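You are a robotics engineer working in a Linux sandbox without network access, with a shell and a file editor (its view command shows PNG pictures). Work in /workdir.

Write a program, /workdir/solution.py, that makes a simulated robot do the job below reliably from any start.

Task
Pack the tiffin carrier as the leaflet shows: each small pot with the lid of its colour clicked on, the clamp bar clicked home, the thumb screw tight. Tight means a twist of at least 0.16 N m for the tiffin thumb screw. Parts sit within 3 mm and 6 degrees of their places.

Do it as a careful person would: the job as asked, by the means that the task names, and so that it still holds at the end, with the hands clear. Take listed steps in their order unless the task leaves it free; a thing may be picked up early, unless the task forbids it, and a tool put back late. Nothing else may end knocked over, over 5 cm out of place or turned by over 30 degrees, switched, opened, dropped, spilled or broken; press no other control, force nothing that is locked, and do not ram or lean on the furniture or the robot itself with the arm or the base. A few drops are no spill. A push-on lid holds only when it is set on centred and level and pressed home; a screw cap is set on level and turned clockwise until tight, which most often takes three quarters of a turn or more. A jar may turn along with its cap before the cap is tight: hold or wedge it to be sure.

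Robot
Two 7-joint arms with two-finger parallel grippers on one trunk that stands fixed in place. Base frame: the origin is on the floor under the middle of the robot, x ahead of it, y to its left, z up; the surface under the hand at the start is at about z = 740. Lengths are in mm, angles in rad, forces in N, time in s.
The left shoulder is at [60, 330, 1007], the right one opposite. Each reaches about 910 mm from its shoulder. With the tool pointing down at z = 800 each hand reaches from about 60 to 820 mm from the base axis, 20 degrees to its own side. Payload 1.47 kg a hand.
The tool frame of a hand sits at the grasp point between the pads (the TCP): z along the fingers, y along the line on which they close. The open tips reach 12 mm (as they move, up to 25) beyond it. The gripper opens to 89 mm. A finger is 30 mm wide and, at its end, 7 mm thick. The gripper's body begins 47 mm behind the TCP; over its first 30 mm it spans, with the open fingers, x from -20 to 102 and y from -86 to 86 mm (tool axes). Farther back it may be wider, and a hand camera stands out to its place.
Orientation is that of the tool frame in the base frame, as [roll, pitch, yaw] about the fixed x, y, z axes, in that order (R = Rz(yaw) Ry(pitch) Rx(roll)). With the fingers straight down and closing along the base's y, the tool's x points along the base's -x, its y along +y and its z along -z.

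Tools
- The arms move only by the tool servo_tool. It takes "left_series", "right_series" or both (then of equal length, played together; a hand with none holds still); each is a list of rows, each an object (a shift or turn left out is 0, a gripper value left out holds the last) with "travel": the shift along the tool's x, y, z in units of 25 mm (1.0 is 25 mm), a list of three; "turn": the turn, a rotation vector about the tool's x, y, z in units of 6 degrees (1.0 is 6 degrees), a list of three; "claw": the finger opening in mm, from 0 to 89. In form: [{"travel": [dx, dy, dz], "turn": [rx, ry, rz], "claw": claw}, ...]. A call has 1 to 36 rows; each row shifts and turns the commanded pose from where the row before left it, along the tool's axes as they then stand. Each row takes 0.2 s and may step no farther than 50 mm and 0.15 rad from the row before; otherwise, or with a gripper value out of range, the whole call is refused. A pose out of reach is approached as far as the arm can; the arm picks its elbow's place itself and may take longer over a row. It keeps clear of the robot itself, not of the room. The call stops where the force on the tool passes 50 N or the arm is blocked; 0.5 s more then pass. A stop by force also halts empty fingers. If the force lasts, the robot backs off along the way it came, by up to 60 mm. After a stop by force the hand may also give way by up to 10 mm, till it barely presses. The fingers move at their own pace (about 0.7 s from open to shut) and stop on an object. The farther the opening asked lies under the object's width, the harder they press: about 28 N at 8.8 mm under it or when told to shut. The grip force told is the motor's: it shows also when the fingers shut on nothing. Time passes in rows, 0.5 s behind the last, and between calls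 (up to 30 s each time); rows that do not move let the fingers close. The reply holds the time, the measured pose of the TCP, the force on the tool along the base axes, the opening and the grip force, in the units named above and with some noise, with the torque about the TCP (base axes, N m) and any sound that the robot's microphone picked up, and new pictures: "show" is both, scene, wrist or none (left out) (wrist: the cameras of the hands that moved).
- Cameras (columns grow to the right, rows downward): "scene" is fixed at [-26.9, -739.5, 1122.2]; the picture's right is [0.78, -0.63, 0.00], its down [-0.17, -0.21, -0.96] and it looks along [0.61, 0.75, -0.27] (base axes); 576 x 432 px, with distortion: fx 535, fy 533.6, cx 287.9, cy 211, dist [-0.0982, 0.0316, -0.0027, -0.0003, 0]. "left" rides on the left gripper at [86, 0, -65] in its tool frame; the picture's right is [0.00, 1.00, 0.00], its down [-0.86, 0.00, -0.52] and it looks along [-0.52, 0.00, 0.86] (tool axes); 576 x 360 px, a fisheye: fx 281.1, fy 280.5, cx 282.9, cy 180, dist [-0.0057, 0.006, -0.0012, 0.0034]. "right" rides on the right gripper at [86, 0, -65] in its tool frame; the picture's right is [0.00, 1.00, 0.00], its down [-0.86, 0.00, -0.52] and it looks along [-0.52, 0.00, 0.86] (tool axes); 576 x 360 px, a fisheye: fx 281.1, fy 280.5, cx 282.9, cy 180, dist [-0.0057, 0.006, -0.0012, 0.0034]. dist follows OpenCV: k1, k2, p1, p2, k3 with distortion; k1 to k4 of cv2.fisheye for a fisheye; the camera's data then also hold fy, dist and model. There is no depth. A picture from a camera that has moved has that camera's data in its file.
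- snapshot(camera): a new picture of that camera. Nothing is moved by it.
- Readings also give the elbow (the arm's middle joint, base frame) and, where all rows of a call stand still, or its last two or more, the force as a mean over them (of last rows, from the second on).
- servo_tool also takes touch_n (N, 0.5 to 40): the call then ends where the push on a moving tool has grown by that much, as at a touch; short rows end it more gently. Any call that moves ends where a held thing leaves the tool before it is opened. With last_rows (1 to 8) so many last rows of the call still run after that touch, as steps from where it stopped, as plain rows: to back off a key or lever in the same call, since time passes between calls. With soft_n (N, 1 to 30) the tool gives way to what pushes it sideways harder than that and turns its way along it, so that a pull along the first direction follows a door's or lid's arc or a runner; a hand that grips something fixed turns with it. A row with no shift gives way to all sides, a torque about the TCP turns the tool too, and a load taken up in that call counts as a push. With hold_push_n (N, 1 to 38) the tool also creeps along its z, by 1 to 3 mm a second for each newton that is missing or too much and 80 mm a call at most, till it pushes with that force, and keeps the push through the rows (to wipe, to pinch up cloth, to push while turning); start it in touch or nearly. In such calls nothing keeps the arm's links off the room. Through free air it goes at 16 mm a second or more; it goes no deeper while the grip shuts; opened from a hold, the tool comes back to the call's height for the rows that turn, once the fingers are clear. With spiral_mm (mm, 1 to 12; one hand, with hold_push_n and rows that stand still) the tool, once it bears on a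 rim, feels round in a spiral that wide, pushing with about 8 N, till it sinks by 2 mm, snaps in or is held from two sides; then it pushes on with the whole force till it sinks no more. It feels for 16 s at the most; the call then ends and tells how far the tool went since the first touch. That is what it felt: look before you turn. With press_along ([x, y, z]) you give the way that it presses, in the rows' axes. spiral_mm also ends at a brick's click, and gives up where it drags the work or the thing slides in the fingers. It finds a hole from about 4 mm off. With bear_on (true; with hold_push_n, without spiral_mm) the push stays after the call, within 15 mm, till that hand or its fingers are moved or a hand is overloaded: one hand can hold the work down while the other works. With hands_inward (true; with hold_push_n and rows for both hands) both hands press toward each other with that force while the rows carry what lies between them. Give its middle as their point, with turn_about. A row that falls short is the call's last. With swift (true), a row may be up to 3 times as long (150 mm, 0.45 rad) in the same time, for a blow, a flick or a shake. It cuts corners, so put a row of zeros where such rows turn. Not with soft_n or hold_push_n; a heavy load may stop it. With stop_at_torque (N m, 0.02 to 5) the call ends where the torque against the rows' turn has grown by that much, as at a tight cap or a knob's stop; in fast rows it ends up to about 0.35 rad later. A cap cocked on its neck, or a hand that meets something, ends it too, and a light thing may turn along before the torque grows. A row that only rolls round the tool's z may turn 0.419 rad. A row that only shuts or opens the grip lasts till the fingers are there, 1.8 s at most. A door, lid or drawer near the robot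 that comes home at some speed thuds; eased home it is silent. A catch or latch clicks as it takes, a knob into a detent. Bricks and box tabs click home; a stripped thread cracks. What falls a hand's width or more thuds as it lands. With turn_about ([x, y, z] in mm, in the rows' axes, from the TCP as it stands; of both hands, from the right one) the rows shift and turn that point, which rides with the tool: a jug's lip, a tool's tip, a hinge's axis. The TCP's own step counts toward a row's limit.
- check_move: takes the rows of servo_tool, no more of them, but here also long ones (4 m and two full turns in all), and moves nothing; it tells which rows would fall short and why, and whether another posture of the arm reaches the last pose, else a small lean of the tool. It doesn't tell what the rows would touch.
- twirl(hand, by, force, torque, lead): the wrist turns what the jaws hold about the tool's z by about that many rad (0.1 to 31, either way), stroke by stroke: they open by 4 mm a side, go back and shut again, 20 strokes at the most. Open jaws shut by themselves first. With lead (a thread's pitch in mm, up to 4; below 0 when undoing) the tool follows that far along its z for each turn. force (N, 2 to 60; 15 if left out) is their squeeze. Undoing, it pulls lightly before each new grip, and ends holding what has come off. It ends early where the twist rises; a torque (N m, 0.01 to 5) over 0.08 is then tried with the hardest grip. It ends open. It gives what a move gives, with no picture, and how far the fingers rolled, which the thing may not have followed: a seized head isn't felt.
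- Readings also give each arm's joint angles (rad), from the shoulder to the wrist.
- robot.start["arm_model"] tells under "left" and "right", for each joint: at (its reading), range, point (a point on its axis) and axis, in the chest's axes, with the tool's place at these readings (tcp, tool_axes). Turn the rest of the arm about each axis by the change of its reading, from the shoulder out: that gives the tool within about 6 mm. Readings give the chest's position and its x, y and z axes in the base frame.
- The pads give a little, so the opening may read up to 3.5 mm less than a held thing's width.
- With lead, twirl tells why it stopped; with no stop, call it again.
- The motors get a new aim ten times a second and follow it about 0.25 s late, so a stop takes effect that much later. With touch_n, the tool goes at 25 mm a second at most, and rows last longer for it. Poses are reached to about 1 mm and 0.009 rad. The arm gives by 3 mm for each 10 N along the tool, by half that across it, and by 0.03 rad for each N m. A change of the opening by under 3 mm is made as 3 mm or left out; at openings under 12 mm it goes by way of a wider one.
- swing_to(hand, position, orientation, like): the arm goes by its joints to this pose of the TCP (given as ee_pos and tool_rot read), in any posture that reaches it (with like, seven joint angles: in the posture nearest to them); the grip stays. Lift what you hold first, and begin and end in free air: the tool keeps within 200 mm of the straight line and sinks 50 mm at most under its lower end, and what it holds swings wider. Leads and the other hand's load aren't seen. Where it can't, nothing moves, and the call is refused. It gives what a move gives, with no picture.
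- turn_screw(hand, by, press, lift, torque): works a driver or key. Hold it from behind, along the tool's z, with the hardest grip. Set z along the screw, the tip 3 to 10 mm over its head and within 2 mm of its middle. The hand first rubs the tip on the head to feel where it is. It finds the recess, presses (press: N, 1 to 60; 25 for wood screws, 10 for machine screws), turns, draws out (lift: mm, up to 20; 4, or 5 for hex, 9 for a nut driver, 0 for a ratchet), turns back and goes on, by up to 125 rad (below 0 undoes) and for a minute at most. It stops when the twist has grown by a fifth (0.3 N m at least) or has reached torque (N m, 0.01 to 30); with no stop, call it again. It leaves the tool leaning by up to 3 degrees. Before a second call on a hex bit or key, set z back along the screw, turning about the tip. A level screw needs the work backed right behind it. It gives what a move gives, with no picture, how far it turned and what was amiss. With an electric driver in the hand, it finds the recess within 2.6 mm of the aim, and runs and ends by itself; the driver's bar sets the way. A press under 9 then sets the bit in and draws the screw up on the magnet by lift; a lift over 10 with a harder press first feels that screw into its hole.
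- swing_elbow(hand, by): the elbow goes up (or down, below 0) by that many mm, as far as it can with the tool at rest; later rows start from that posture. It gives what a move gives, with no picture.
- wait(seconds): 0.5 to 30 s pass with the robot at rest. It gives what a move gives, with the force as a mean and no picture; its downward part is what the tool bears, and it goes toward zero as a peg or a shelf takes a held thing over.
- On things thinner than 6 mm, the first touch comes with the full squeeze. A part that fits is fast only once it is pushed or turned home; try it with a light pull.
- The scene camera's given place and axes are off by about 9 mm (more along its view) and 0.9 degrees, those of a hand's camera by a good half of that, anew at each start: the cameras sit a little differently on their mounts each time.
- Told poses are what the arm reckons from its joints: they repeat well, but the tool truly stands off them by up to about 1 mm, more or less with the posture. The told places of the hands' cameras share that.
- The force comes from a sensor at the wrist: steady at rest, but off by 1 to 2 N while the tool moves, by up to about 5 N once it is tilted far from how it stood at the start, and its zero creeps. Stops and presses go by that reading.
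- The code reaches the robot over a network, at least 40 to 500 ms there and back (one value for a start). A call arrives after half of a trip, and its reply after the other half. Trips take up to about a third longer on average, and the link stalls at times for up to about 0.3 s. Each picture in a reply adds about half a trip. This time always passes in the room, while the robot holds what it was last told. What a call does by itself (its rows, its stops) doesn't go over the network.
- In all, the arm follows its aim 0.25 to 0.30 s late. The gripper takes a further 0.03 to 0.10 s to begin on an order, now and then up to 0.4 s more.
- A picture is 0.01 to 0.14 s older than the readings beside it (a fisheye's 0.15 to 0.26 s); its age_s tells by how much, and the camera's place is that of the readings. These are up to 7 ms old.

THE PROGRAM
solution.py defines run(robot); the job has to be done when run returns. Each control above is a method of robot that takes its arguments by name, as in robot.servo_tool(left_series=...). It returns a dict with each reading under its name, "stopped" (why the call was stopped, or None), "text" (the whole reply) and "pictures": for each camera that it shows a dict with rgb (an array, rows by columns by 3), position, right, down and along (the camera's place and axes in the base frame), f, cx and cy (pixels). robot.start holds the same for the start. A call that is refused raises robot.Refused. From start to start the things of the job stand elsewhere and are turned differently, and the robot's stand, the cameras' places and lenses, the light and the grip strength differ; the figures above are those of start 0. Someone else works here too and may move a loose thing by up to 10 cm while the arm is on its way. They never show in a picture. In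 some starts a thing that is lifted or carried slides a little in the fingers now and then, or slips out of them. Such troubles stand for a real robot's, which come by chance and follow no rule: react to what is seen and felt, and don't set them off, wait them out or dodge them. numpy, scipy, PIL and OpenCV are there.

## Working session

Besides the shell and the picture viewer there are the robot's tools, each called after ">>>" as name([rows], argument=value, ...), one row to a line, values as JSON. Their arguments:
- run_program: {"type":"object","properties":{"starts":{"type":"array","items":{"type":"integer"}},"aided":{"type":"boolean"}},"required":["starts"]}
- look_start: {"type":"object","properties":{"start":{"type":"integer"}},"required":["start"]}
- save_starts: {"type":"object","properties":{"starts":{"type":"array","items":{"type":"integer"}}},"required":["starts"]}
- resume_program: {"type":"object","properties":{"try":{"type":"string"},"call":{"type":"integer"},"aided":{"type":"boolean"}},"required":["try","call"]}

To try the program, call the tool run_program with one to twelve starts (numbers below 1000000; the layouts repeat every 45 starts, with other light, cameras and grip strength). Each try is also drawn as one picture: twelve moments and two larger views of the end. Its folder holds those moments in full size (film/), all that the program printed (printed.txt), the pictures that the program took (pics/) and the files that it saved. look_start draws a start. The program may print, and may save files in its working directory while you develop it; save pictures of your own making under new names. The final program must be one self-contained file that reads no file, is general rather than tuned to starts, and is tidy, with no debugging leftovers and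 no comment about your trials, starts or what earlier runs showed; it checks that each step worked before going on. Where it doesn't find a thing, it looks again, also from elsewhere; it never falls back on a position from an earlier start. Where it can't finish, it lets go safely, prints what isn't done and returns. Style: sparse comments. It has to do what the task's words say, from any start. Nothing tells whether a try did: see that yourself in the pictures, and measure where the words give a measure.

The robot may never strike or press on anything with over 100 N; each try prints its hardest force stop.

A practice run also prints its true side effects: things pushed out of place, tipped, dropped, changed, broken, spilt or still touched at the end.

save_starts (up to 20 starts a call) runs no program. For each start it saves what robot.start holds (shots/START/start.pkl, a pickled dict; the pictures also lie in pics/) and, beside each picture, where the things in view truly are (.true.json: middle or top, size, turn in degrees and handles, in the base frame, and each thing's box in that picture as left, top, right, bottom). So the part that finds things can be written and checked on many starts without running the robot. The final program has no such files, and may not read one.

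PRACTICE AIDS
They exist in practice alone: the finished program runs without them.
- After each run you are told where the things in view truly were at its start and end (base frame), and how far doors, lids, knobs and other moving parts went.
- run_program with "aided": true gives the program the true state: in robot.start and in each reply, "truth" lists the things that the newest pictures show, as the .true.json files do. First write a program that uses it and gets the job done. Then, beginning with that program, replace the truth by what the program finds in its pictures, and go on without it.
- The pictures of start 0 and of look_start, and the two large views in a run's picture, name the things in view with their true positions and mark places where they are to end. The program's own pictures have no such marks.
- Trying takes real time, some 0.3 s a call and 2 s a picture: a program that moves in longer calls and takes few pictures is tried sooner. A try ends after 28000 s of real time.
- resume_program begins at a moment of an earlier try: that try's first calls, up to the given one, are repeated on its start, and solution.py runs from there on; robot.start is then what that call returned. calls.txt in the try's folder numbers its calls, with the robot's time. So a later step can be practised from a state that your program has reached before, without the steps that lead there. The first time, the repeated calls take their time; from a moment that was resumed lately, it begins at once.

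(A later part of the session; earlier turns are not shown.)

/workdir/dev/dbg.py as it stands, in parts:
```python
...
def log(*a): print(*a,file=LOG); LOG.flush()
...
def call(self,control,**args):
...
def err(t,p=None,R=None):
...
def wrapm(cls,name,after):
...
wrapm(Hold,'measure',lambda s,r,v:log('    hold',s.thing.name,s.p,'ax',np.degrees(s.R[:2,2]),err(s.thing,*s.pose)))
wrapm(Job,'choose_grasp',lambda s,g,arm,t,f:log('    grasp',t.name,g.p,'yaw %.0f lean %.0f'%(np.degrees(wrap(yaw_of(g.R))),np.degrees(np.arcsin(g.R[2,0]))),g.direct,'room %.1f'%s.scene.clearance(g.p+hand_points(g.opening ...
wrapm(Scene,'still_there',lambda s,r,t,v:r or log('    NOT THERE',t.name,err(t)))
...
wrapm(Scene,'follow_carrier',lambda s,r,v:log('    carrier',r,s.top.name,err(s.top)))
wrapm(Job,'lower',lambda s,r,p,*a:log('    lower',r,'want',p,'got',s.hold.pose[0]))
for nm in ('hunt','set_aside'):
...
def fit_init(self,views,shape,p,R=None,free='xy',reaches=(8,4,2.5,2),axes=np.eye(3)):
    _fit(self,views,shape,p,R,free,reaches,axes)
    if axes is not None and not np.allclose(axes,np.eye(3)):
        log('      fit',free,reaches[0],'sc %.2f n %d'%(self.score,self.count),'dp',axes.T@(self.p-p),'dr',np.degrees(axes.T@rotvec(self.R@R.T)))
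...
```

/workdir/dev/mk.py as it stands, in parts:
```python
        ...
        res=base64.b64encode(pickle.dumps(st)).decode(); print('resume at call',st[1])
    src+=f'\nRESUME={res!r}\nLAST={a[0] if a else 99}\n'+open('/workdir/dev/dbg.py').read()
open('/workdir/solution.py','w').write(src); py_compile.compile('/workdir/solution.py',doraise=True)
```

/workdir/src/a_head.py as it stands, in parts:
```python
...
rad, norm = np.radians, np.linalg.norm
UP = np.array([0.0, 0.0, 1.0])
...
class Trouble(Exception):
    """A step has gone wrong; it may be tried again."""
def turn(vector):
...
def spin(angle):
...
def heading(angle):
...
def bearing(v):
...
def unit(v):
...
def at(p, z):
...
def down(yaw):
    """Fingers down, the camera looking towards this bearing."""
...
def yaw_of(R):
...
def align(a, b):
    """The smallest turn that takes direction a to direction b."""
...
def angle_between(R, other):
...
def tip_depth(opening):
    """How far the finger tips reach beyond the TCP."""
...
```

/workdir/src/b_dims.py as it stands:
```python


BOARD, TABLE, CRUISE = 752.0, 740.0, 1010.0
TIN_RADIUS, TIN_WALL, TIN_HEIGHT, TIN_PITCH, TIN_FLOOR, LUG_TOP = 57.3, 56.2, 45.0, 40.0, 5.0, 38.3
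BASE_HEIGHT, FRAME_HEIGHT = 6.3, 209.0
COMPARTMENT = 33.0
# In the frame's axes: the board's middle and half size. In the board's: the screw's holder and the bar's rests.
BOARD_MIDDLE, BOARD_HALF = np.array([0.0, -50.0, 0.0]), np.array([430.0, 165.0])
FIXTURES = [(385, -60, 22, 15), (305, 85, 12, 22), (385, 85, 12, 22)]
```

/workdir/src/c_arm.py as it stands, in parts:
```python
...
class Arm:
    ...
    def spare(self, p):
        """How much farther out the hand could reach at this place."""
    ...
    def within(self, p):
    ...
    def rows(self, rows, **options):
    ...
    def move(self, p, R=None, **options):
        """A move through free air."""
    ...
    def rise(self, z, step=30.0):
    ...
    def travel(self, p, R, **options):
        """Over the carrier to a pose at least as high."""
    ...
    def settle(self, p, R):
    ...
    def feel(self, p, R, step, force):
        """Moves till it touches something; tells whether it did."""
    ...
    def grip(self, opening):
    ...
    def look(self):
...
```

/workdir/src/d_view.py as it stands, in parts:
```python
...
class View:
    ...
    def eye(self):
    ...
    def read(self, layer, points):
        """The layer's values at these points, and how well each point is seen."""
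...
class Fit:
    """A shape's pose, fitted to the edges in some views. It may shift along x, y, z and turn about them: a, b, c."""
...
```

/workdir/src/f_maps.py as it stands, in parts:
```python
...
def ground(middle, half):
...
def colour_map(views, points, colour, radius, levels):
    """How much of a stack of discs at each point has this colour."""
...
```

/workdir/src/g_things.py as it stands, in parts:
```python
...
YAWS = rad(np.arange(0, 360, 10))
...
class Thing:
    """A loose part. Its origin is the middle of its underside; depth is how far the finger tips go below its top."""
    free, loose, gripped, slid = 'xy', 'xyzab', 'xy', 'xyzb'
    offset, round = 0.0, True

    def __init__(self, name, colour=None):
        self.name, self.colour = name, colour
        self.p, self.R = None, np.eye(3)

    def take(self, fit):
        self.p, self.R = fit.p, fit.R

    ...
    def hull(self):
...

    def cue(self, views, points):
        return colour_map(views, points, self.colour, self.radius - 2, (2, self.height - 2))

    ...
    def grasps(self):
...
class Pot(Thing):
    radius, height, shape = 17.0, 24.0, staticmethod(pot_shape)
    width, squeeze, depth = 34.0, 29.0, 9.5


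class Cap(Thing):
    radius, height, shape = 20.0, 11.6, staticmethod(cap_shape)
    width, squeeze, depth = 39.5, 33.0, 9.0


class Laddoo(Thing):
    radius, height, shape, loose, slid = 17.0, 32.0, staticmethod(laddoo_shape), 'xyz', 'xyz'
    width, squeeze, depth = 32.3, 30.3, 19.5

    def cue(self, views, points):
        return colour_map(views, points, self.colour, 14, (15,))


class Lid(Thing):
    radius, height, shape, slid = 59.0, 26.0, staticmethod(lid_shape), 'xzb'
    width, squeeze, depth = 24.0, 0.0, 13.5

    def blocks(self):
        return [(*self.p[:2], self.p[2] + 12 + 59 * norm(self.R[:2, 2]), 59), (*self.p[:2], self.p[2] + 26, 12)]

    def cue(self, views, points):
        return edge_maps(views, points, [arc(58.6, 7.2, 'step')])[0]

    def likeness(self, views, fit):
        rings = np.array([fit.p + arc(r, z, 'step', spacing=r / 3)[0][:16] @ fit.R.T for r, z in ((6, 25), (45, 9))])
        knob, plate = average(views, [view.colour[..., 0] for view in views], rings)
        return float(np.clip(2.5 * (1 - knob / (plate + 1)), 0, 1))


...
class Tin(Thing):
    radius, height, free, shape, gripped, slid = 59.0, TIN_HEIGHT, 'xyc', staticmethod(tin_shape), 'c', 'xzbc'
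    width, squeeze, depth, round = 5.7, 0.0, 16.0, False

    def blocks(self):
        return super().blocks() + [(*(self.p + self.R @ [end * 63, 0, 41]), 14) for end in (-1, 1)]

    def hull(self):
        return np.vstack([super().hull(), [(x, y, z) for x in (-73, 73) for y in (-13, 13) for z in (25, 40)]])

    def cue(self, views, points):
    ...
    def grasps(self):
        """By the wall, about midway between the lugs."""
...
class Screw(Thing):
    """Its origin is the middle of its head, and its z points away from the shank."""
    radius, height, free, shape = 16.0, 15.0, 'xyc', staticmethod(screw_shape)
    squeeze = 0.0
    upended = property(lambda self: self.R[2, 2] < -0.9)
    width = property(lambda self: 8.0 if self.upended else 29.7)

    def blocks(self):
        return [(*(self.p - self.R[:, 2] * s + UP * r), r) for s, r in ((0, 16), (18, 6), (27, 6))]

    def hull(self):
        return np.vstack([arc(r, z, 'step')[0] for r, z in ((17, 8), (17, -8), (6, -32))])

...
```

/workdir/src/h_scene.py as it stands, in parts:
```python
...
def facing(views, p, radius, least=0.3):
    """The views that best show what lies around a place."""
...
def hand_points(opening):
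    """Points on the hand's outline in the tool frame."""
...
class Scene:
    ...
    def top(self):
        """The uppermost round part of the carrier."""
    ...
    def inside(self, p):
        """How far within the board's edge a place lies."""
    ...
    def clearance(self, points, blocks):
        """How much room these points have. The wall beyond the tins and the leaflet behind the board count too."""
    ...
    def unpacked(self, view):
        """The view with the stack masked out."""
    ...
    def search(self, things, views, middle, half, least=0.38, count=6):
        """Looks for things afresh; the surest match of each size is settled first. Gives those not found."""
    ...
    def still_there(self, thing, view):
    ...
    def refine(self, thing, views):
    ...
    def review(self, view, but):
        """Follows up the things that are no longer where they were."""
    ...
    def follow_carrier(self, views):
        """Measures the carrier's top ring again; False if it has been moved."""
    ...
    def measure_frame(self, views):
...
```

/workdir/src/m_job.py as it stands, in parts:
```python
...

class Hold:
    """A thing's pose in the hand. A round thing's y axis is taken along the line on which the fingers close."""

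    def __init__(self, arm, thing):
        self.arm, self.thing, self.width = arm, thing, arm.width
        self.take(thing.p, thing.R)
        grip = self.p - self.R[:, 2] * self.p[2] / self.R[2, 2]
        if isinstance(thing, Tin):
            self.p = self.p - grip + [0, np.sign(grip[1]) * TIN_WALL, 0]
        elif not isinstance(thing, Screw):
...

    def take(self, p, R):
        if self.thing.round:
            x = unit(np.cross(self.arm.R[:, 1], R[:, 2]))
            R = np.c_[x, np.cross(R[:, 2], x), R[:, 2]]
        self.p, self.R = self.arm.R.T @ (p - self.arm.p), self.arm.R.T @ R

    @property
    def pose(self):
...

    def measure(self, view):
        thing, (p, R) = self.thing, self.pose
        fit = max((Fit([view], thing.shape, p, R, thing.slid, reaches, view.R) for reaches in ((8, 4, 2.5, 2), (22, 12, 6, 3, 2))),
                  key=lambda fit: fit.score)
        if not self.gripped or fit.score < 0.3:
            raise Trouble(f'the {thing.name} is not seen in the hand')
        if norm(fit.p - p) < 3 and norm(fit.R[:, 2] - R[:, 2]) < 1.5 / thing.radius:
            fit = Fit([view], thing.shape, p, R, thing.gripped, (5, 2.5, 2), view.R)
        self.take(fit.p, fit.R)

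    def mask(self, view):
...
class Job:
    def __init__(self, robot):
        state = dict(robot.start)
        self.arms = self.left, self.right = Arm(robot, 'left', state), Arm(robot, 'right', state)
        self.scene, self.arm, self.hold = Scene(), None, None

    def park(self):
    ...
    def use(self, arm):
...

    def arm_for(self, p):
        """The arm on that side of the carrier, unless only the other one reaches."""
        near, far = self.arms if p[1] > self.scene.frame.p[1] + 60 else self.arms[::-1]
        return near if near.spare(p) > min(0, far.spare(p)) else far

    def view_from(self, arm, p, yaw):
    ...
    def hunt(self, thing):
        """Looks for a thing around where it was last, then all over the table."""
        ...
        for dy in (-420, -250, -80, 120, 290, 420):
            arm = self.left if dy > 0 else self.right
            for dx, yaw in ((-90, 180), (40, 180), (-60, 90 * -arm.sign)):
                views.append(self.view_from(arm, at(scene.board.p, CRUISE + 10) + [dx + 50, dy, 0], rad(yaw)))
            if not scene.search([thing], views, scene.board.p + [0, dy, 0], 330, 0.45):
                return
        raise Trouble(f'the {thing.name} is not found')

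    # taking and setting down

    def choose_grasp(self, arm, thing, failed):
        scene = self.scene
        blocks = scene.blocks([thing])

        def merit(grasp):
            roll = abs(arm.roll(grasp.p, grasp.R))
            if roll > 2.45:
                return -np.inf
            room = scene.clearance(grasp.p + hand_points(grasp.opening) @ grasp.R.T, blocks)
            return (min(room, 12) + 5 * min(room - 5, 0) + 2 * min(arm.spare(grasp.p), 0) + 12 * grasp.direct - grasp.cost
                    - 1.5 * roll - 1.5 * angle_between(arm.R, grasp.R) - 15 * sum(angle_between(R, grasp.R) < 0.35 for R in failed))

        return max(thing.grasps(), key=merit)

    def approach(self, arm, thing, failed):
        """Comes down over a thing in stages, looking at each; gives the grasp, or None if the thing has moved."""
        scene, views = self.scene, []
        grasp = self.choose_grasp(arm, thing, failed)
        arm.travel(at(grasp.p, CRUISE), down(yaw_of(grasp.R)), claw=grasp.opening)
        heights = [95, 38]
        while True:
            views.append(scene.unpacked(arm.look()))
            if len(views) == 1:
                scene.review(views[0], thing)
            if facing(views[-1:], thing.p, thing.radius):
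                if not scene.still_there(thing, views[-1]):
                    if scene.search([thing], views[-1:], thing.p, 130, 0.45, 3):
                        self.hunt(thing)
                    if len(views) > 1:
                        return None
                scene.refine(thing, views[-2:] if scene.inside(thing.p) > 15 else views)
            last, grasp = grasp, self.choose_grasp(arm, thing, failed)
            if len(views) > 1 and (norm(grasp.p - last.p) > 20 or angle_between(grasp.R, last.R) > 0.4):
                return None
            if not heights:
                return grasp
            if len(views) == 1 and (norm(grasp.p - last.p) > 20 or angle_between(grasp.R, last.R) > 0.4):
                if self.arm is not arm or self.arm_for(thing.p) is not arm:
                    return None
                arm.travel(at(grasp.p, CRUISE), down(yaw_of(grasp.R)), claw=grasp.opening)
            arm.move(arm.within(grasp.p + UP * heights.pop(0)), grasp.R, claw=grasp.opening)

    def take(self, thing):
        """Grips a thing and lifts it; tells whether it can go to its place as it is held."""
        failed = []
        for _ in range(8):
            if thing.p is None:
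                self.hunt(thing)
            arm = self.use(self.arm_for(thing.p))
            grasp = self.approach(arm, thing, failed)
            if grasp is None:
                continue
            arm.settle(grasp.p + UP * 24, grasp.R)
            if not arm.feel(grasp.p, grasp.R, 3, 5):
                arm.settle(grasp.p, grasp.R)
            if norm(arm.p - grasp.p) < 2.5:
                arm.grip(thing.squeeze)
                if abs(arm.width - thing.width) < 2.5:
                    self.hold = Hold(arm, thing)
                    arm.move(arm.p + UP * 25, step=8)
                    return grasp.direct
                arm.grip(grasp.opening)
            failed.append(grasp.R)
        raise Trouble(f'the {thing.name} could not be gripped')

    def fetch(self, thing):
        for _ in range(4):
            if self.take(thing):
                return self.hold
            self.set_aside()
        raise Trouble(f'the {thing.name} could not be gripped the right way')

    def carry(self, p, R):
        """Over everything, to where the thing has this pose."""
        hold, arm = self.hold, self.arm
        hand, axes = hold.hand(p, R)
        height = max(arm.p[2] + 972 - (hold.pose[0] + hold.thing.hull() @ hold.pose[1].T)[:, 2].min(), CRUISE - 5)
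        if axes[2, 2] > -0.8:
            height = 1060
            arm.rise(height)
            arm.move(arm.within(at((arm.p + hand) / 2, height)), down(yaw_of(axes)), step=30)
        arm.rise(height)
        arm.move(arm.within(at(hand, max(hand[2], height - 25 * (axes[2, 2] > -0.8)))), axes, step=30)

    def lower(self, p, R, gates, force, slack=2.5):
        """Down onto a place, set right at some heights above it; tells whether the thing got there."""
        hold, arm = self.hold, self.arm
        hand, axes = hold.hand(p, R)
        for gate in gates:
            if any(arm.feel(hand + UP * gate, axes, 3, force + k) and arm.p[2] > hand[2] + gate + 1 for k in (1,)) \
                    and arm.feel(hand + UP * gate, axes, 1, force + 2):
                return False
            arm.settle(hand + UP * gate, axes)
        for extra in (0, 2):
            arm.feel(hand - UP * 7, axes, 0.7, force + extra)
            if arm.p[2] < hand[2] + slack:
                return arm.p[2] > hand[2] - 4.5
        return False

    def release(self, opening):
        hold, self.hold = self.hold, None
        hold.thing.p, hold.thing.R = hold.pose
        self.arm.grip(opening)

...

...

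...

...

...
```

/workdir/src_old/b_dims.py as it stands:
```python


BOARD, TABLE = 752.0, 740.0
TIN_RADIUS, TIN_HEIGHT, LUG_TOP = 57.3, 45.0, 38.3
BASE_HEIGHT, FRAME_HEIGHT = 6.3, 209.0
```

```bash
cd /workdir && python3 - <<'EOF'
s=open('src/m_job.py').read()
a=s.index("    # taking and setting down")
head=s[:a]
body='''    # taking and setting down

    def choose_grasp(self, arm, thing, failed):
        scene = self.scene
        blocks = scene.blocks([thing])

        def merit(grasp):
            roll = abs(arm.roll(grasp.p, grasp.R))
            if roll > 2.45:
                return -np.inf
            room = scene.clearance(grasp.p + hand_points(grasp.opening) @ grasp.R.T, blocks)
            tried = sum(angle_between(R, grasp.R) < 0.35 for R in failed)
            return (min(room, 12) + 5 * min(room - 5, 0) + 2 * min(arm.spare(grasp.p), 0) + 12 * grasp.direct
                    - grasp.cost - 1.5 * roll - 1.5 * angle_between(arm.R, grasp.R) - 15 * tried)

        return max(thing.grasps(), key=merit)

    def approach(self, arm, thing, failed):
        """Comes down over a thing in stages, looking at each; gives the grasp, or None if it must begin anew."""
        scene, views = self.scene, []
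        grasp = self.choose_grasp(arm, thing, failed)
        arm.travel(at(grasp.p, CRUISE), down(yaw_of(grasp.R)), claw=grasp.opening)
        for height in (95, 38, None):
            views.append(scene.unpacked(arm.look()))
            if len(views) == 1:
                scene.review(views[0], thing)
            if facing(views[-1:], thing.p, thing.radius):
                if not scene.still_there(thing, views[-1]):
                    if scene.search([thing], views[-1:], thing.p, 130, 0.45, 3):
                        self.hunt(thing)
                    return None
                scene.refine(thing, views[-2:] if scene.inside(thing.p) > 15 else views)
            last, grasp = grasp, self.choose_grasp(arm, thing, failed)
            if norm(grasp.p - last.p) > 20 or angle_between(grasp.R, last.R) > 0.4:
                return None
            if height:
                arm.move(arm.within(grasp.p + UP * height), grasp.R, claw=grasp.opening)
        return grasp

    def close_on(self, thing, p, R, opening):
        """Down to a grasp, grips and lifts; tells whether the thing is in the hand."""
        arm = self.arm
        arm.move(p + UP * 24, R, step=12, claw=opening)
        if not arm.feel(p, R, 3, 5):
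            arm.settle(p, R)
        if norm(arm.p - p) < 2.5:
            arm.grip(thing.squeeze)
            if abs(arm.width - thing.width) < 2.5:
                self.hold = Hold(arm, thing)
                return True
            arm.grip(opening)
        return False

    def take(self, thing):
        """Grips a thing and lifts it; tells whether it can go to its place as it is held."""
        failed = []
        for _ in range(10):
            if thing.p is None:
                self.hunt(thing)
            arm = self.use(self.arm_for(thing.p))
            grasp = self.approach(arm, thing, failed)
            if grasp:
                if self.close_on(thing, grasp.p, grasp.R, grasp.opening):
                    arm.move(arm.p + UP * 25, step=8)
                    return grasp.direct and self.serves(arm)
                failed.append(grasp.R)
        raise Trouble(f'the {thing.name} could not be gripped')

    def fetch(self, thing):
        for _ in range(4):
            if self.take(thing):
                return self.hold
            self.set_aside()
        raise Trouble(f'the {thing.name} could not be gripped the right way')

    def carry(self, p, R):
        """Over everything, to above where the thing has this pose."""
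        hold, arm = self.hold, self.arm
        hand, axes = hold.hand(p, R)
        if max(axes[2, 2], arm.R[2, 2]) > -0.8 and angle_between(axes, arm.R) > 0.3:
            arm.rise(1060)
            arm.move(arm.within(at((arm.p + hand) / 2, 1060)), down(yaw_of(axes)), step=30)
            arm.move(arm.within(at(hand, 1060)), axes, step=30)
        else:
            arm.rise(hold.height_over(OVERHEAD, arm.R))
        arm.move(arm.within(at(hand, hold.height_over(OVERHEAD, axes))), axes, step=30)

    def lower(self, p, R, legs, force, slack):
        """Down onto a place in legs (height, step); tells whether the thing got there."""
        arm = self.arm
        hand, axes = self.hold.hand(p, R)
        for height, step in legs:
            if arm.feel(hand + UP * height, axes, step, force + step / 2) and arm.p[2] > hand[2] + height + 1:
                return False
        for extra in (0, 2):
            arm.feel(hand - UP * 7, axes, 0.7, force + extra)
            if arm.p[2] < hand[2] + slack:
                return arm.p[2] > hand[2] - 4.5
        return False

    def release(self, opening):
        hold, self.hold = self.hold, None
        hold.thing.p, hold.thing.R = hold.pose
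        self.arm.grip(opening)

    def set_aside(self):
        """Sets what the hand holds on a free spot of the board, so that it can be taken afresh."""
        hold, arm, scene = self.hold, self.arm, self.scene
        thing, here = hold.thing, hold.pose[0]
        blocks = scene.blocks([thing])
        taker = max((arm, *self.arms), key=self.serves)
        spots = (scene.board.p + ground(np.zeros(3), BOARD_HALF - 45)[::8, ::8] @ scene.board.R.T).reshape(-1, 3)
        room = (norm(spots[:, None, :2] - blocks[:, :2], axis=2) - blocks[:, 3]).min(1) - thing.radius
        apart = norm(spots - scene.frame.p, axis=1) - thing.radius
        reach = [min(arm.spare(at(spot, CRUISE)), taker.spare(at(spot, CRUISE)), 0) for spot in spots]
        merit = np.minimum(room, 45) + np.minimum(apart, 150) / 2 - norm(spots - here, axis=1) / 30 + reach

        def ease(offer):
            p, R = offer
            hand, axes = hold.hand(p, R)
            room = scene.clearance(hand + hand_points(thing.width + 12) @ axes.T, blocks)
            return min(room, 10) - 3 * abs(abs(arm.roll(hand, axes)) - np.pi / 2) - 20 * axes[2, 2]

        p, R = max(((spot + UP * thing.rest, R) for spot in spots[np.argsort(-merit)[:5]] for R in thing.rests()), key=ease)
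        self.carry(p, R)
        arm.move(*hold.hand(p + UP * 70, R))
        self.lower(p, R, [(10, 3)], 3, 6)
        self.release(hold.width + 12)
        thing.p, thing.R = at(thing.p, p[2]), R
        arm.move(arm.p + UP * 45, step=10)

    def put(self, place, legs, force=2.0, slack=2.5):
        """Brings what the hand holds to its place in the carrier, looking at both before it goes down."""
        hold, arm = self.hold, self.arm
        for nudge in NUDGES:
            self.carry(*place())
            view = arm.look()
            hold.measure(view)
            if self.scene.follow_carrier([hold.mask(view)]):
                p, R = place()
                if self.lower(p + nudge, R, legs, force, slack):
                    return
        raise Trouble(f'the {hold.thing.name} does not go into its place')

    def pack(self, thing, put, check):
        """Puts a thing in and looks at it; one that sits badly is gripped again as before and put in anew."""
        for _ in range(3):
            hold, arm = self.hold, self.arm
            put()
            if check():
                self.scene.pack(thing)
                return
            hand, axes = hold.hand(thing.p, hold.level(thing.R))
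            arm.travel(at(hand, CRUISE), axes, claw=thing.opening)
            if not self.close_on(thing, hand, axes, thing.opening):
                break
            arm.move(arm.p + UP * 25, step=4)
        raise Trouble(f'the {thing.name} does not sit in its place')

    def look_in(self, yaw=np.pi, height=995):
        """A view into the top of the carrier, which is measured again."""
        arm = self.arm
        arm.rise(height, 12)
        arm.move(arm.within(at(self.scene.frame.p + 40 * heading(yaw), height)), down(yaw), claw=70)
        return arm.look()

    def press(self, forces):
        """Pushes harder and harder till something snaps."""
        return any('snap' in self.arm.rows([{}] * 5, hold_push_n=force)['text'] for force in forces)

    # the leaflet's steps

    def nested(self, thing, level, free):
        """Whether a tin or the lid lies level and all the way down in the one below."""
        scene = self.scene
        views = [self.look_in(np.pi + rad(angle) * self.arm.sign, CRUISE) for angle in (-60, 0)]
        flat = thing.fit(views, at(thing.p, level), align(thing.R[:, 2], UP) @ thing.R, reaches=(6, 3, 2))
        if flat.score < 0.4:
            raise Trouble(f'the {thing.name} is not seen in the frame')
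        fit = thing.fit(views, flat.p, flat.R, free, (3, 2, 2))
        seated = fit.p[2] + TIN_RADIUS * norm(fit.R[:2, 2]) < level + 2.6
        thing.take(flat if seated else fit)
        scene.measure_frame(views)
        return seated

    def stack(self, tin):
        scene, frame = self.scene, self.scene.frame
        hold, arm = self.fetch(tin), self.arm
        level = BOARD + BASE_HEIGHT if scene.top is frame else scene.top.p[2] + TIN_PITCH

        def effort(R):
            hand, axes = hold.hand(at(frame.p, OVERHEAD), frame.R @ R)
            return max(abs(arm.roll(hand, axes)), 2.2) * 1000 - arm.spare(hand)

        half_turn = min((np.eye(3), spin(np.pi)), key=effort)

        def put():
            legs = [(964 - level, 3), (952 - level, 1), (9, 3)]
            self.put(lambda: (at((frame.p + scene.top.p) / 2, level), frame.R @ half_turn), legs, 3, 2)
            self.release(tin.opening)

        self.pack(tin, put, lambda: self.nested(tin, level, 'xyzabc'))

    def outward(self, angle):
        """From the divided tin's middle to a compartment; angle 0 is the one nearest to the robot."""
        way = self.scene.tins[-1].R[:, 1]
        return spin(angle) @ (-np.sign(way[0]) * way)

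    def compartment(self, angle, radius=COMPARTMENT):
        return self.scene.tins[-1].p + UP * TIN_FLOOR + radius * self.outward(angle)

    def in_compartment(self, thing, shape, angle):
        view = self.look_in()
        self.scene.follow_carrier([view])
        fit = Fit([view], shape, thing.p * (1 - UP) + UP * self.compartment(angle)[2], None, 'xy', (6, 3, 2))
        if fit.score < 0.35:
            raise Trouble(f'the {thing.name} is not seen in its place')
        thing.take(fit)
        return norm(fit.p - self.compartment(angle)) < 2

    def set_pot(self, pot, angle):
        pot.offset = -6 * np.cos(angle)
        self.fetch(pot)

        def put():
            self.put(lambda: (self.compartment(angle), spin(bearing(self.outward(0)))), [(47, 3), (4, 2)])
            self.release(pot.opening)

        self.pack(pot, put, lambda: self.in_compartment(pot, pot_rim, angle))

    def close_pot(self, cap, pot, angle):
        cap.offset = -5 * np.cos(angle)
        self.fetch(cap)
        arm = self.arm

        def put():
            self.put(lambda: (pot.p + UP * CAP_SEAT, spin(bearing(self.outward(0)))), [(31, 3), (11, 2)])
            self.release(cap.opening)

        def click():
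            arm.move(arm.p + UP * 22, step=8)
            arm.grip(0)
            over, R = at(cap.p, pot.p[2] + CAP_SEAT + cap.height + tip_depth(0)), down(bearing(self.outward(0)))
            arm.move(over + UP * 7, R)
            arm.feel(over - UP * 6, R, 1, 2)
            snapped = self.press((12, 16, 20, 25, 30, 36))
            arm.move(arm.p + UP * 15, step=5)
            cap.take(cap.fit([self.look_in()], pot.p + UP * CAP_SEAT, reaches=(6, 3, 2)))
            return snapped

        self.pack(cap, put, click)

    def set_laddoo(self, laddoo, angle):
        self.fetch(laddoo)
        arm, outward = self.arm, bearing(self.outward(angle))
        R = spin(min((outward, outward + np.pi), key=lambda yaw: abs(arm.roll(self.compartment(angle), down(yaw)))))

        def put():
            beyond = (R @ self.hold.R.T @ self.hold.p) @ self.outward(angle)
            self.put(lambda: (self.compartment(angle, np.clip(34 + beyond, 32, 34.5)), R), [(50, 3), (4, 2)])
            self.release(laddoo.opening)

        self.pack(laddoo, put, lambda: self.in_compartment(laddoo, laddoo_shape, angle))

    def set_lid(self, lid):
        frame, tin = self.scene.frame, self.scene.tins[-1]
        level = tin.p[2] + TIN_PITCH
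        self.fetch(lid)

        def put():
            self.put(lambda: (at((frame.p + 2 * tin.p) / 3, level), spin(np.pi)), [(46, 3), (33, 1), (9, 3)], 2, 2)
            self.release(lid.opening)

        self.pack(lid, put, lambda: self.nested(lid, level, 'xyzab'))

    def clamp(self, bar):
        frame = self.scene.frame
        hold, arm = self.fetch(bar), self.arm
        half_turn = min((np.eye(3), spin(np.pi)), key=lambda R: abs(arm.roll(*hold.hand(frame.p, frame.R @ R))))
        self.put(lambda: (frame.p + UP * 198, frame.R @ half_turn), [(14, 3), (5, 1)], 3)
        if not self.press((10, 14, 18, 22)):
            raise Trouble(f'the {bar.name} has not clicked home')
        self.release(34)
        self.scene.pack(bar)
        bar.take(bar.fit([self.look_in(yaw_of(arm.R), 1035)], frame.p + UP * 197, bar.R))

    def start_screw(self, screw):
        scene, bar = self.scene, self.scene.bar
        self.fetch(screw)
        arm = self.arm
        yaw = bearing(bar.p - arm.shoulder) - rad(60) * arm.sign + np.pi
        self.put(lambda: (bar.p + UP * 34.3, spin(yaw)), [(16, 3)], 3, 5)
        self.release(45)
        scene.pack(screw)
        arm.move(arm.p + UP * 50, step=15)
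        arm.move(arm.within(at(arm.p, 1060)), down(yaw))

    def tighten(self, screw):
        arm = self.arm
        arm.move(arm.within(at(screw.p, 1050)), down(np.pi), claw=50)
        screw.take(Fit([arm.look()], screw_head, screw.p))
        hand = screw.p + UP * 18.7
        arm.settle(hand + UP * 18, arm.R)
        arm.feel(hand, arm.R, 3, 4)
        for _ in range(6):
            if arm.call('twirl', hand=arm.side, by=18, force=15, torque=0.21, lead=1.25)['stopped']:
                break
        arm.rise(1040, 10)

    def steps(self):
        scene, sides = self.scene, (0, np.pi)
        steps = [('the frame found', self.survey, ())]
        steps += [(f'the {tin.name} in the frame', self.stack, (tin,)) for tin in scene.tins]
        steps += [(f'the {pot.name} in its place', self.set_pot, (pot, side)) for pot, side in zip(scene.pots, sides)]
        steps += [(f'the {cap.name} clicked on', self.close_pot, (cap, pot, side))
                  for cap, pot, side in zip(scene.caps, scene.pots, sides)]
        steps += [(f'the {laddoo.name} in its place', self.set_laddoo, (laddoo, side + np.pi / 2))
                  for laddoo, side in zip(scene.laddoos, sides)]
        return steps + [('the lid on', self.set_lid, (scene.lid,)),
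                        ('the clamp bar clicked home', self.clamp, (scene.bar,)),
                        ('the thumb screw in the bar', self.start_screw, (scene.screw,)),
                        ('the thumb screw tight', self.tighten, (scene.screw,))]

    def free_hand(self):
        """Sets down what the hand still holds; what it has lost will be looked for below it."""
        hold, arm = self.hold, self.arm
        if hold and hold.gripped:
            self.set_aside()
        elif hold:
            hold.thing.p, self.hold = at(hold.pose[0], BOARD), None
        if arm:
            arm.rise(CRUISE, 12)

    def attempt(self, step, args, tries=4):
        for _ in range(tries):
            try:
                self.free_hand()
                step(*args)
                return True
            except (Trouble, self.refused) as trouble:
                print('Trouble:', trouble)
        return False


def run(robot):
    job = Job(robot)
    steps = job.steps()
    for done, (_, step, args) in enumerate(steps):
        if not job.attempt(step, args):
            print('Not done:', '; '.join(words for words, _, _ in steps[done:]))
            break
    job.attempt(job.park, ())
'''
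head=head.replace('''class Hold:
''','''NUDGES = [np.zeros(3)] * 2 + [1.2 * heading(angle) for angle in rad([90, 270, 0, 180, 45, 225])]


class Hold:
''')
head=head.replace('''    def take(self, p, R):
        if self.thing.round:
            x = unit(np.cross(self.arm.R[:, 1], R[:, 2]))
            R = np.c_[x, np.cross(R[:, 2], x), R[:, 2]]
        self.p,''','''    def take(self, p, R):
        if self.thing.round:
            x = unit(np.cross(self.arm.R[:, 1], R[:, 2]))
            R = np.c_[x, np.cross(R[:, 2], x), R[:, 2]]
        self.last = R
        self.p,''')
head=head.replace('''    def measure(self, view):''','''    def level(self, R):
        """The thing's axes, upright, for taking it again the same way round."""
        return spin(bearing((self.last if self.thing.round else R)[:, 0]))

    def height_over(self, level, R):
        """How high the hand has to be for the thing and the fingers to clear a level."""
        points = np.vstack([self.p + self.thing.hull() @ self.R.T, hand_points(round(self.width))])
        return max(level - (points @ R[2]).min(), CRUISE - 5)

    def measure(self, view):''')
head=head.replace("""        self.scene, self.arm, self.hold = Scene(), None, None
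""","""        self.scene, self.arm, self.hold, self.refused = Scene(), None, None, robot.Refused
""")
head=head.replace('''    def arm_for(self, p):
        """The arm on that side of the carrier, unless only the other one reaches."""
        near, far = self.arms if p[1] > self.scene.frame.p[1] + 60 else self.arms[::-1]
        return near if near.spare(p) > min(0, far.spare(p)) else far
''','''    def serves(self, arm):
        return arm.spare(at(self.scene.frame.p, 950)) > 20

    def arm_for(self, p):
        """The arm on that side of the carrier, unless only the other one reaches both this place and the carrier."""
        arms = self.arms if p[1] > self.scene.frame.p[1] + 60 else self.arms[::-1]
        return max(arms, key=lambda arm: (min(arm.spare(p), 15), self.serves(arm)))
''')
open('src/m_job.py','w').write(head+body)

s=open('src/g_things.py').read()
s=s.replace("offset, round = 0.0, True","offset, rest, round = 0.0, 0.0, True")
s=s.replace("""    def cue(self, views, points):
        return colour_map(views, points, self.colour, self.radius - 2""","""    def rests(self):
        \"\"\"The ways it can be set down.\"\"\"
        return [spin(yaw) for yaw in YAWS[::3]]

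    def cue(self, views, points):
        return colour_map(views, points, self.colour, self.radius - 2""")
s=s.replace("width, squeeze, depth = 34.0, 29.0, 9.5","width, squeeze, opening, depth = 34.0, 29.0, 39.0, 9.5")
s=s.replace("width, squeeze, depth = 39.5, 33.0, 9.0","width, squeeze, opening, depth = 39.5, 33.0, 44.0, 9.0")
s=s.replace("width, squeeze, depth = 32.3, 30.3, 19.5","width, squeeze, opening, depth = 32.3, 30.3, 36.0, 19.5")
s=s.replace("width, squeeze, depth = 24.0, 0.0, 13.5","width, squeeze, opening, depth = 24.0, 0.0, 35.0, 13.5")
s=s.replace("width, squeeze, depth, round = 5.7, 0.0, 16.0, False","width, squeeze, opening, depth, round = 5.7, 0.0, 16.0, 16.0, False")
s=s.replace("    squeeze = 0.0\n","    squeeze, rest = 0.0, 14.8\n")
s=s.replace("""    def cue(self, views, points):
        return colour_map(views, points, self.colour, 11, (8, 18))""","""    def rests(self):
        return [R @ turn([0, pitch, 0]) for R in super().rests() for pitch in (-np.pi / 2, np.pi / 2)]

    def cue(self, views, points):
        return colour_map(views, points, self.colour, 11, (8, 18))""")
open('src/g_things.py','w').write(s)
s=open('src/b_dims.py').read()
s=s.replace("BOARD, TABLE, CRUISE = 752.0, 740.0, 1010.0","BOARD, TABLE, OVERHEAD, CRUISE = 752.0, 740.0, 971.0, 1010.0").replace("COMPARTMENT = 33.0","COMPARTMENT, CAP_SEAT = 33.0, 16.0")
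open('src/b_dims.py','w').write(s)
s=open('dev/dbg.py').read()
s=s.replace("wrapm(Job,'lower',","wrapm(Job,'nested',lambda s,r,t,*a:log('    nested',r,LASTFIT[0],err(t)))\nwrapm(Job,'in_compartment',lambda s,r,t,sh,a:log('    compartment',r,t.p-s.compartment(a),err(t)))\nLASTFIT=[None]\nwrapm(Job,'lower',")
s=s.replace("""    if axes is not None and not np""","""    if 'zab' in free: LASTFIT[0]=(self.p,np.degrees(self.R[:2,2]),round(self.score,2))
    if axes is not None and not np""")
s=s.replace("wrapm(Job,'choose_grasp',lambda s,g,arm,t,f:log('    grasp'","wrapm(Job,'choose_grasp',lambda s,g,arm,t,f:log('     grasp'")
open('dev/dbg.py','w').write(s)
EOF
cat > dev/lg.sh <<'EOF'
#!/bin/bash
# lg.sh RUN [from step] [to step] [c]
f=$(ls -d /workdir/runs/$1*)/log.txt
awk -v a=${2:-1} -v b=${3:-99} '/^STEP/{s=$2} s>=a&&s<=b' $f | { if [ -n "$4" ]; then grep -v '^  shot\|^      fit' | sed 's/stopped in row [0-9]* ([a-z]* hand): //; s/the force on the tool changed by as much as was asked.*/TOUCH/; s/ servo//'; else grep -v '^  shot\|^  c[0-9]\|^     \|^    take'; fi; } | tr -s ' ' | cut -c1-200
EOF
chmod +x dev/lg.sh; python3 dev/mk.py
```

```text
(no output)
```

>>> run_program(starts=[1,0], aided=true)

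```text
start 1: the program ran to its end; ended at 1107 s after 415 calls; force stops 0; side effects: none; picture: runs/026_start1/film.png
truly, at the start (base frame, mm): rice tin middle [543.0, 249.0, 774.0], turned 177.0 degrees; dal tin middle [512.0, 433.0, 774.0], turned -154.0 degrees; egg curry tin middle [310.0, 513.0, 774.0], turned -103.0 degrees; divided tin middle [320.0, 265.0, 774.0], turned -90.0 degrees; chutney pot middle [267.0, 128.0, 764.0], turned 131.0 degrees; laddoo middle [288.0, -330.0, 768.0], turned 47.0 degrees; pickle pot middle [329.0, -164.0, 764.0], turned -161.0 degrees; laddoo middle [321.0, 9.0, 768.0], turned 168.0 degrees; tiffin lid middle [463.0, -56.0, 765.0], turned 86.0 degrees; chutney pot lid middle [247.0, 6.0, 758.0], turned 12.0 degrees; pickle pot lid middle [417.0, -276.0, 758.0], turned -28.0 degrees; tiffin clamp bar middle [485.0, -255.0, 770.0], turned -90.0 degrees; tiffin thumb screw middle [273.0, -255.0, 767.0], turned 116.0 degrees; tiffin frame middle [450.0, 90.0, 856.0], turned -90.0 degrees; tiffin parts board middle [400.0, 90.0, 757.0], turned -90.0 degrees; tiffin leaflet middle [737.0, 22.0, 873.0], turned -89.0 degrees
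truly, at the end (base frame, mm): rice tin middle [449.0, 89.0, 780.0], turned 92.0 degrees; dal tin middle [448.0, 90.0, 820.0], turned -90.0 degrees; egg curry tin middle [448.0, 90.0, 860.0], turned -90.0 degrees; divided tin middle [448.0, 89.0, 900.0], turned -88.0 degrees; chutney pot middle [482.0, 92.0, 895.0], turned 76.0 degrees; laddoo middle [450.0, 56.0, 899.0], turned 138.0 degrees; pickle pot middle [414.0, 88.0, 895.0], turned 172.0 degrees; laddoo middle [447.0, 124.0, 899.0], turned -79.0 degrees; tiffin lid middle [448.0, 90.0, 932.0], turned 127.0 degrees; chutney pot lid middle [482.0, 92.0, 904.0], turned -43.0 degrees; pickle pot lid middle [414.0, 88.0, 904.0], turned -26.0 degrees; tiffin clamp bar middle [448.0, 90.0, 957.0], turned -89.0 degrees; tiffin thumb screw middle [448.0, 90.0, 964.0], turned -71.0 degrees; tiffin frame middle [448.0, 90.0, 856.0], turned -89.0 degrees; tiffin parts board middle [400.0, 90.0, 757.0], turned -90.0 degrees
steps done 15 calls 415 shots 96 1375s

start 0: the program ran to its end; ended at 924 s after 475 calls; force stops 0; side effects: none; picture: runs/026_start0/film.png
truly, at the start (base frame, mm): rice tin middle [585.0, 215.0, 774.0], turned -90.0 degrees; dal tin middle [635.0, 386.0, 774.0], turned -151.0 degrees; egg curry tin middle [411.0, 418.0, 774.0], turned -32.0 degrees; divided tin middle [406.0, 214.0, 774.0], turned -113.0 degrees; chutney pot middle [410.0, -219.0, 764.0], turned 156.0 degrees; laddoo middle [440.0, 34.0, 768.0], turned 16.0 degrees; pickle pot middle [347.0, -35.0, 764.0], turned 147.0 degrees; laddoo middle [424.0, -25.0, 768.0], turned -116.0 degrees; tiffin lid middle [635.0, -123.0, 765.0], turned 107.0 degrees; chutney pot lid middle [421.0, -290.0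, 758.0], turned 146.0 degrees; pickle pot lid middle [518.0, -376.0, 758.0], turned -26.0 degrees; tiffin clamp bar middle [585.0, -305.0, 770.0], turned -90.0 degrees; tiffin thumb screw middle [479.0, -270.0, 767.0], turned 112.0 degrees; tiffin frame middle [550.0, 40.0, 856.0], turned -90.0 degrees; tiffin parts board middle [500.0, 40.0, 757.0], turned -90.0 degrees
truly, at the end (base frame, mm): rice tin middle [550.0, 40.0, 780.0], turned 89.0 degrees; dal tin middle [549.0, 40.0, 820.0], turned -92.0 degrees; egg curry tin middle [549.0, 40.0, 860.0], turned -91.0 degrees; divided tin middle [549.0, 40.0, 900.0], turned -92.0 degrees; chutney pot middle [581.0, 39.0, 895.0], turned 144.0 degrees; pickle pot middle [517.0, 41.0, 895.0], turned 105.0 degrees; laddoo middle [548.0, 7.0, 899.0], turned -98.0 degrees; tiffin lid middle [550.0, 40.0, 932.0], turned 97.0 degrees; chutney pot lid middle [581.0, 39.0, 904.0], turned 164.0 degrees; pickle pot lid middle [517.0, 41.0, 904.0], turned -27.0 degrees; tiffin clamp bar middle [396.0, -118.0, 760.0], turned 119.0 degrees; tiffin thumb screw middle [481.0, -269.0, 767.0], turned 23.0 degrees
  !! set_aside
  !! TROUBLE 382 the clamp bar has not clicked home
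Trouble: the clamp bar has not clicked home
  !! set_aside
  !! TROUBLE 410 the clamp bar has not clicked home
Trouble: the clamp bar has not clicked home
  !! set_aside
  !! TROUBLE 438 the clamp bar has not clicked home
Trouble: the clamp bar has not clicked home
  !! set_aside
  !! TROUBLE 466 the clamp bar has not clicked home
Trouble: the clamp bar has not clicked home
Not done: the clamp bar clicked home; the thumb screw in the bar; the thumb screw tight
  !! set_aside
steps done 12 calls 475 shots 109 1092s
```

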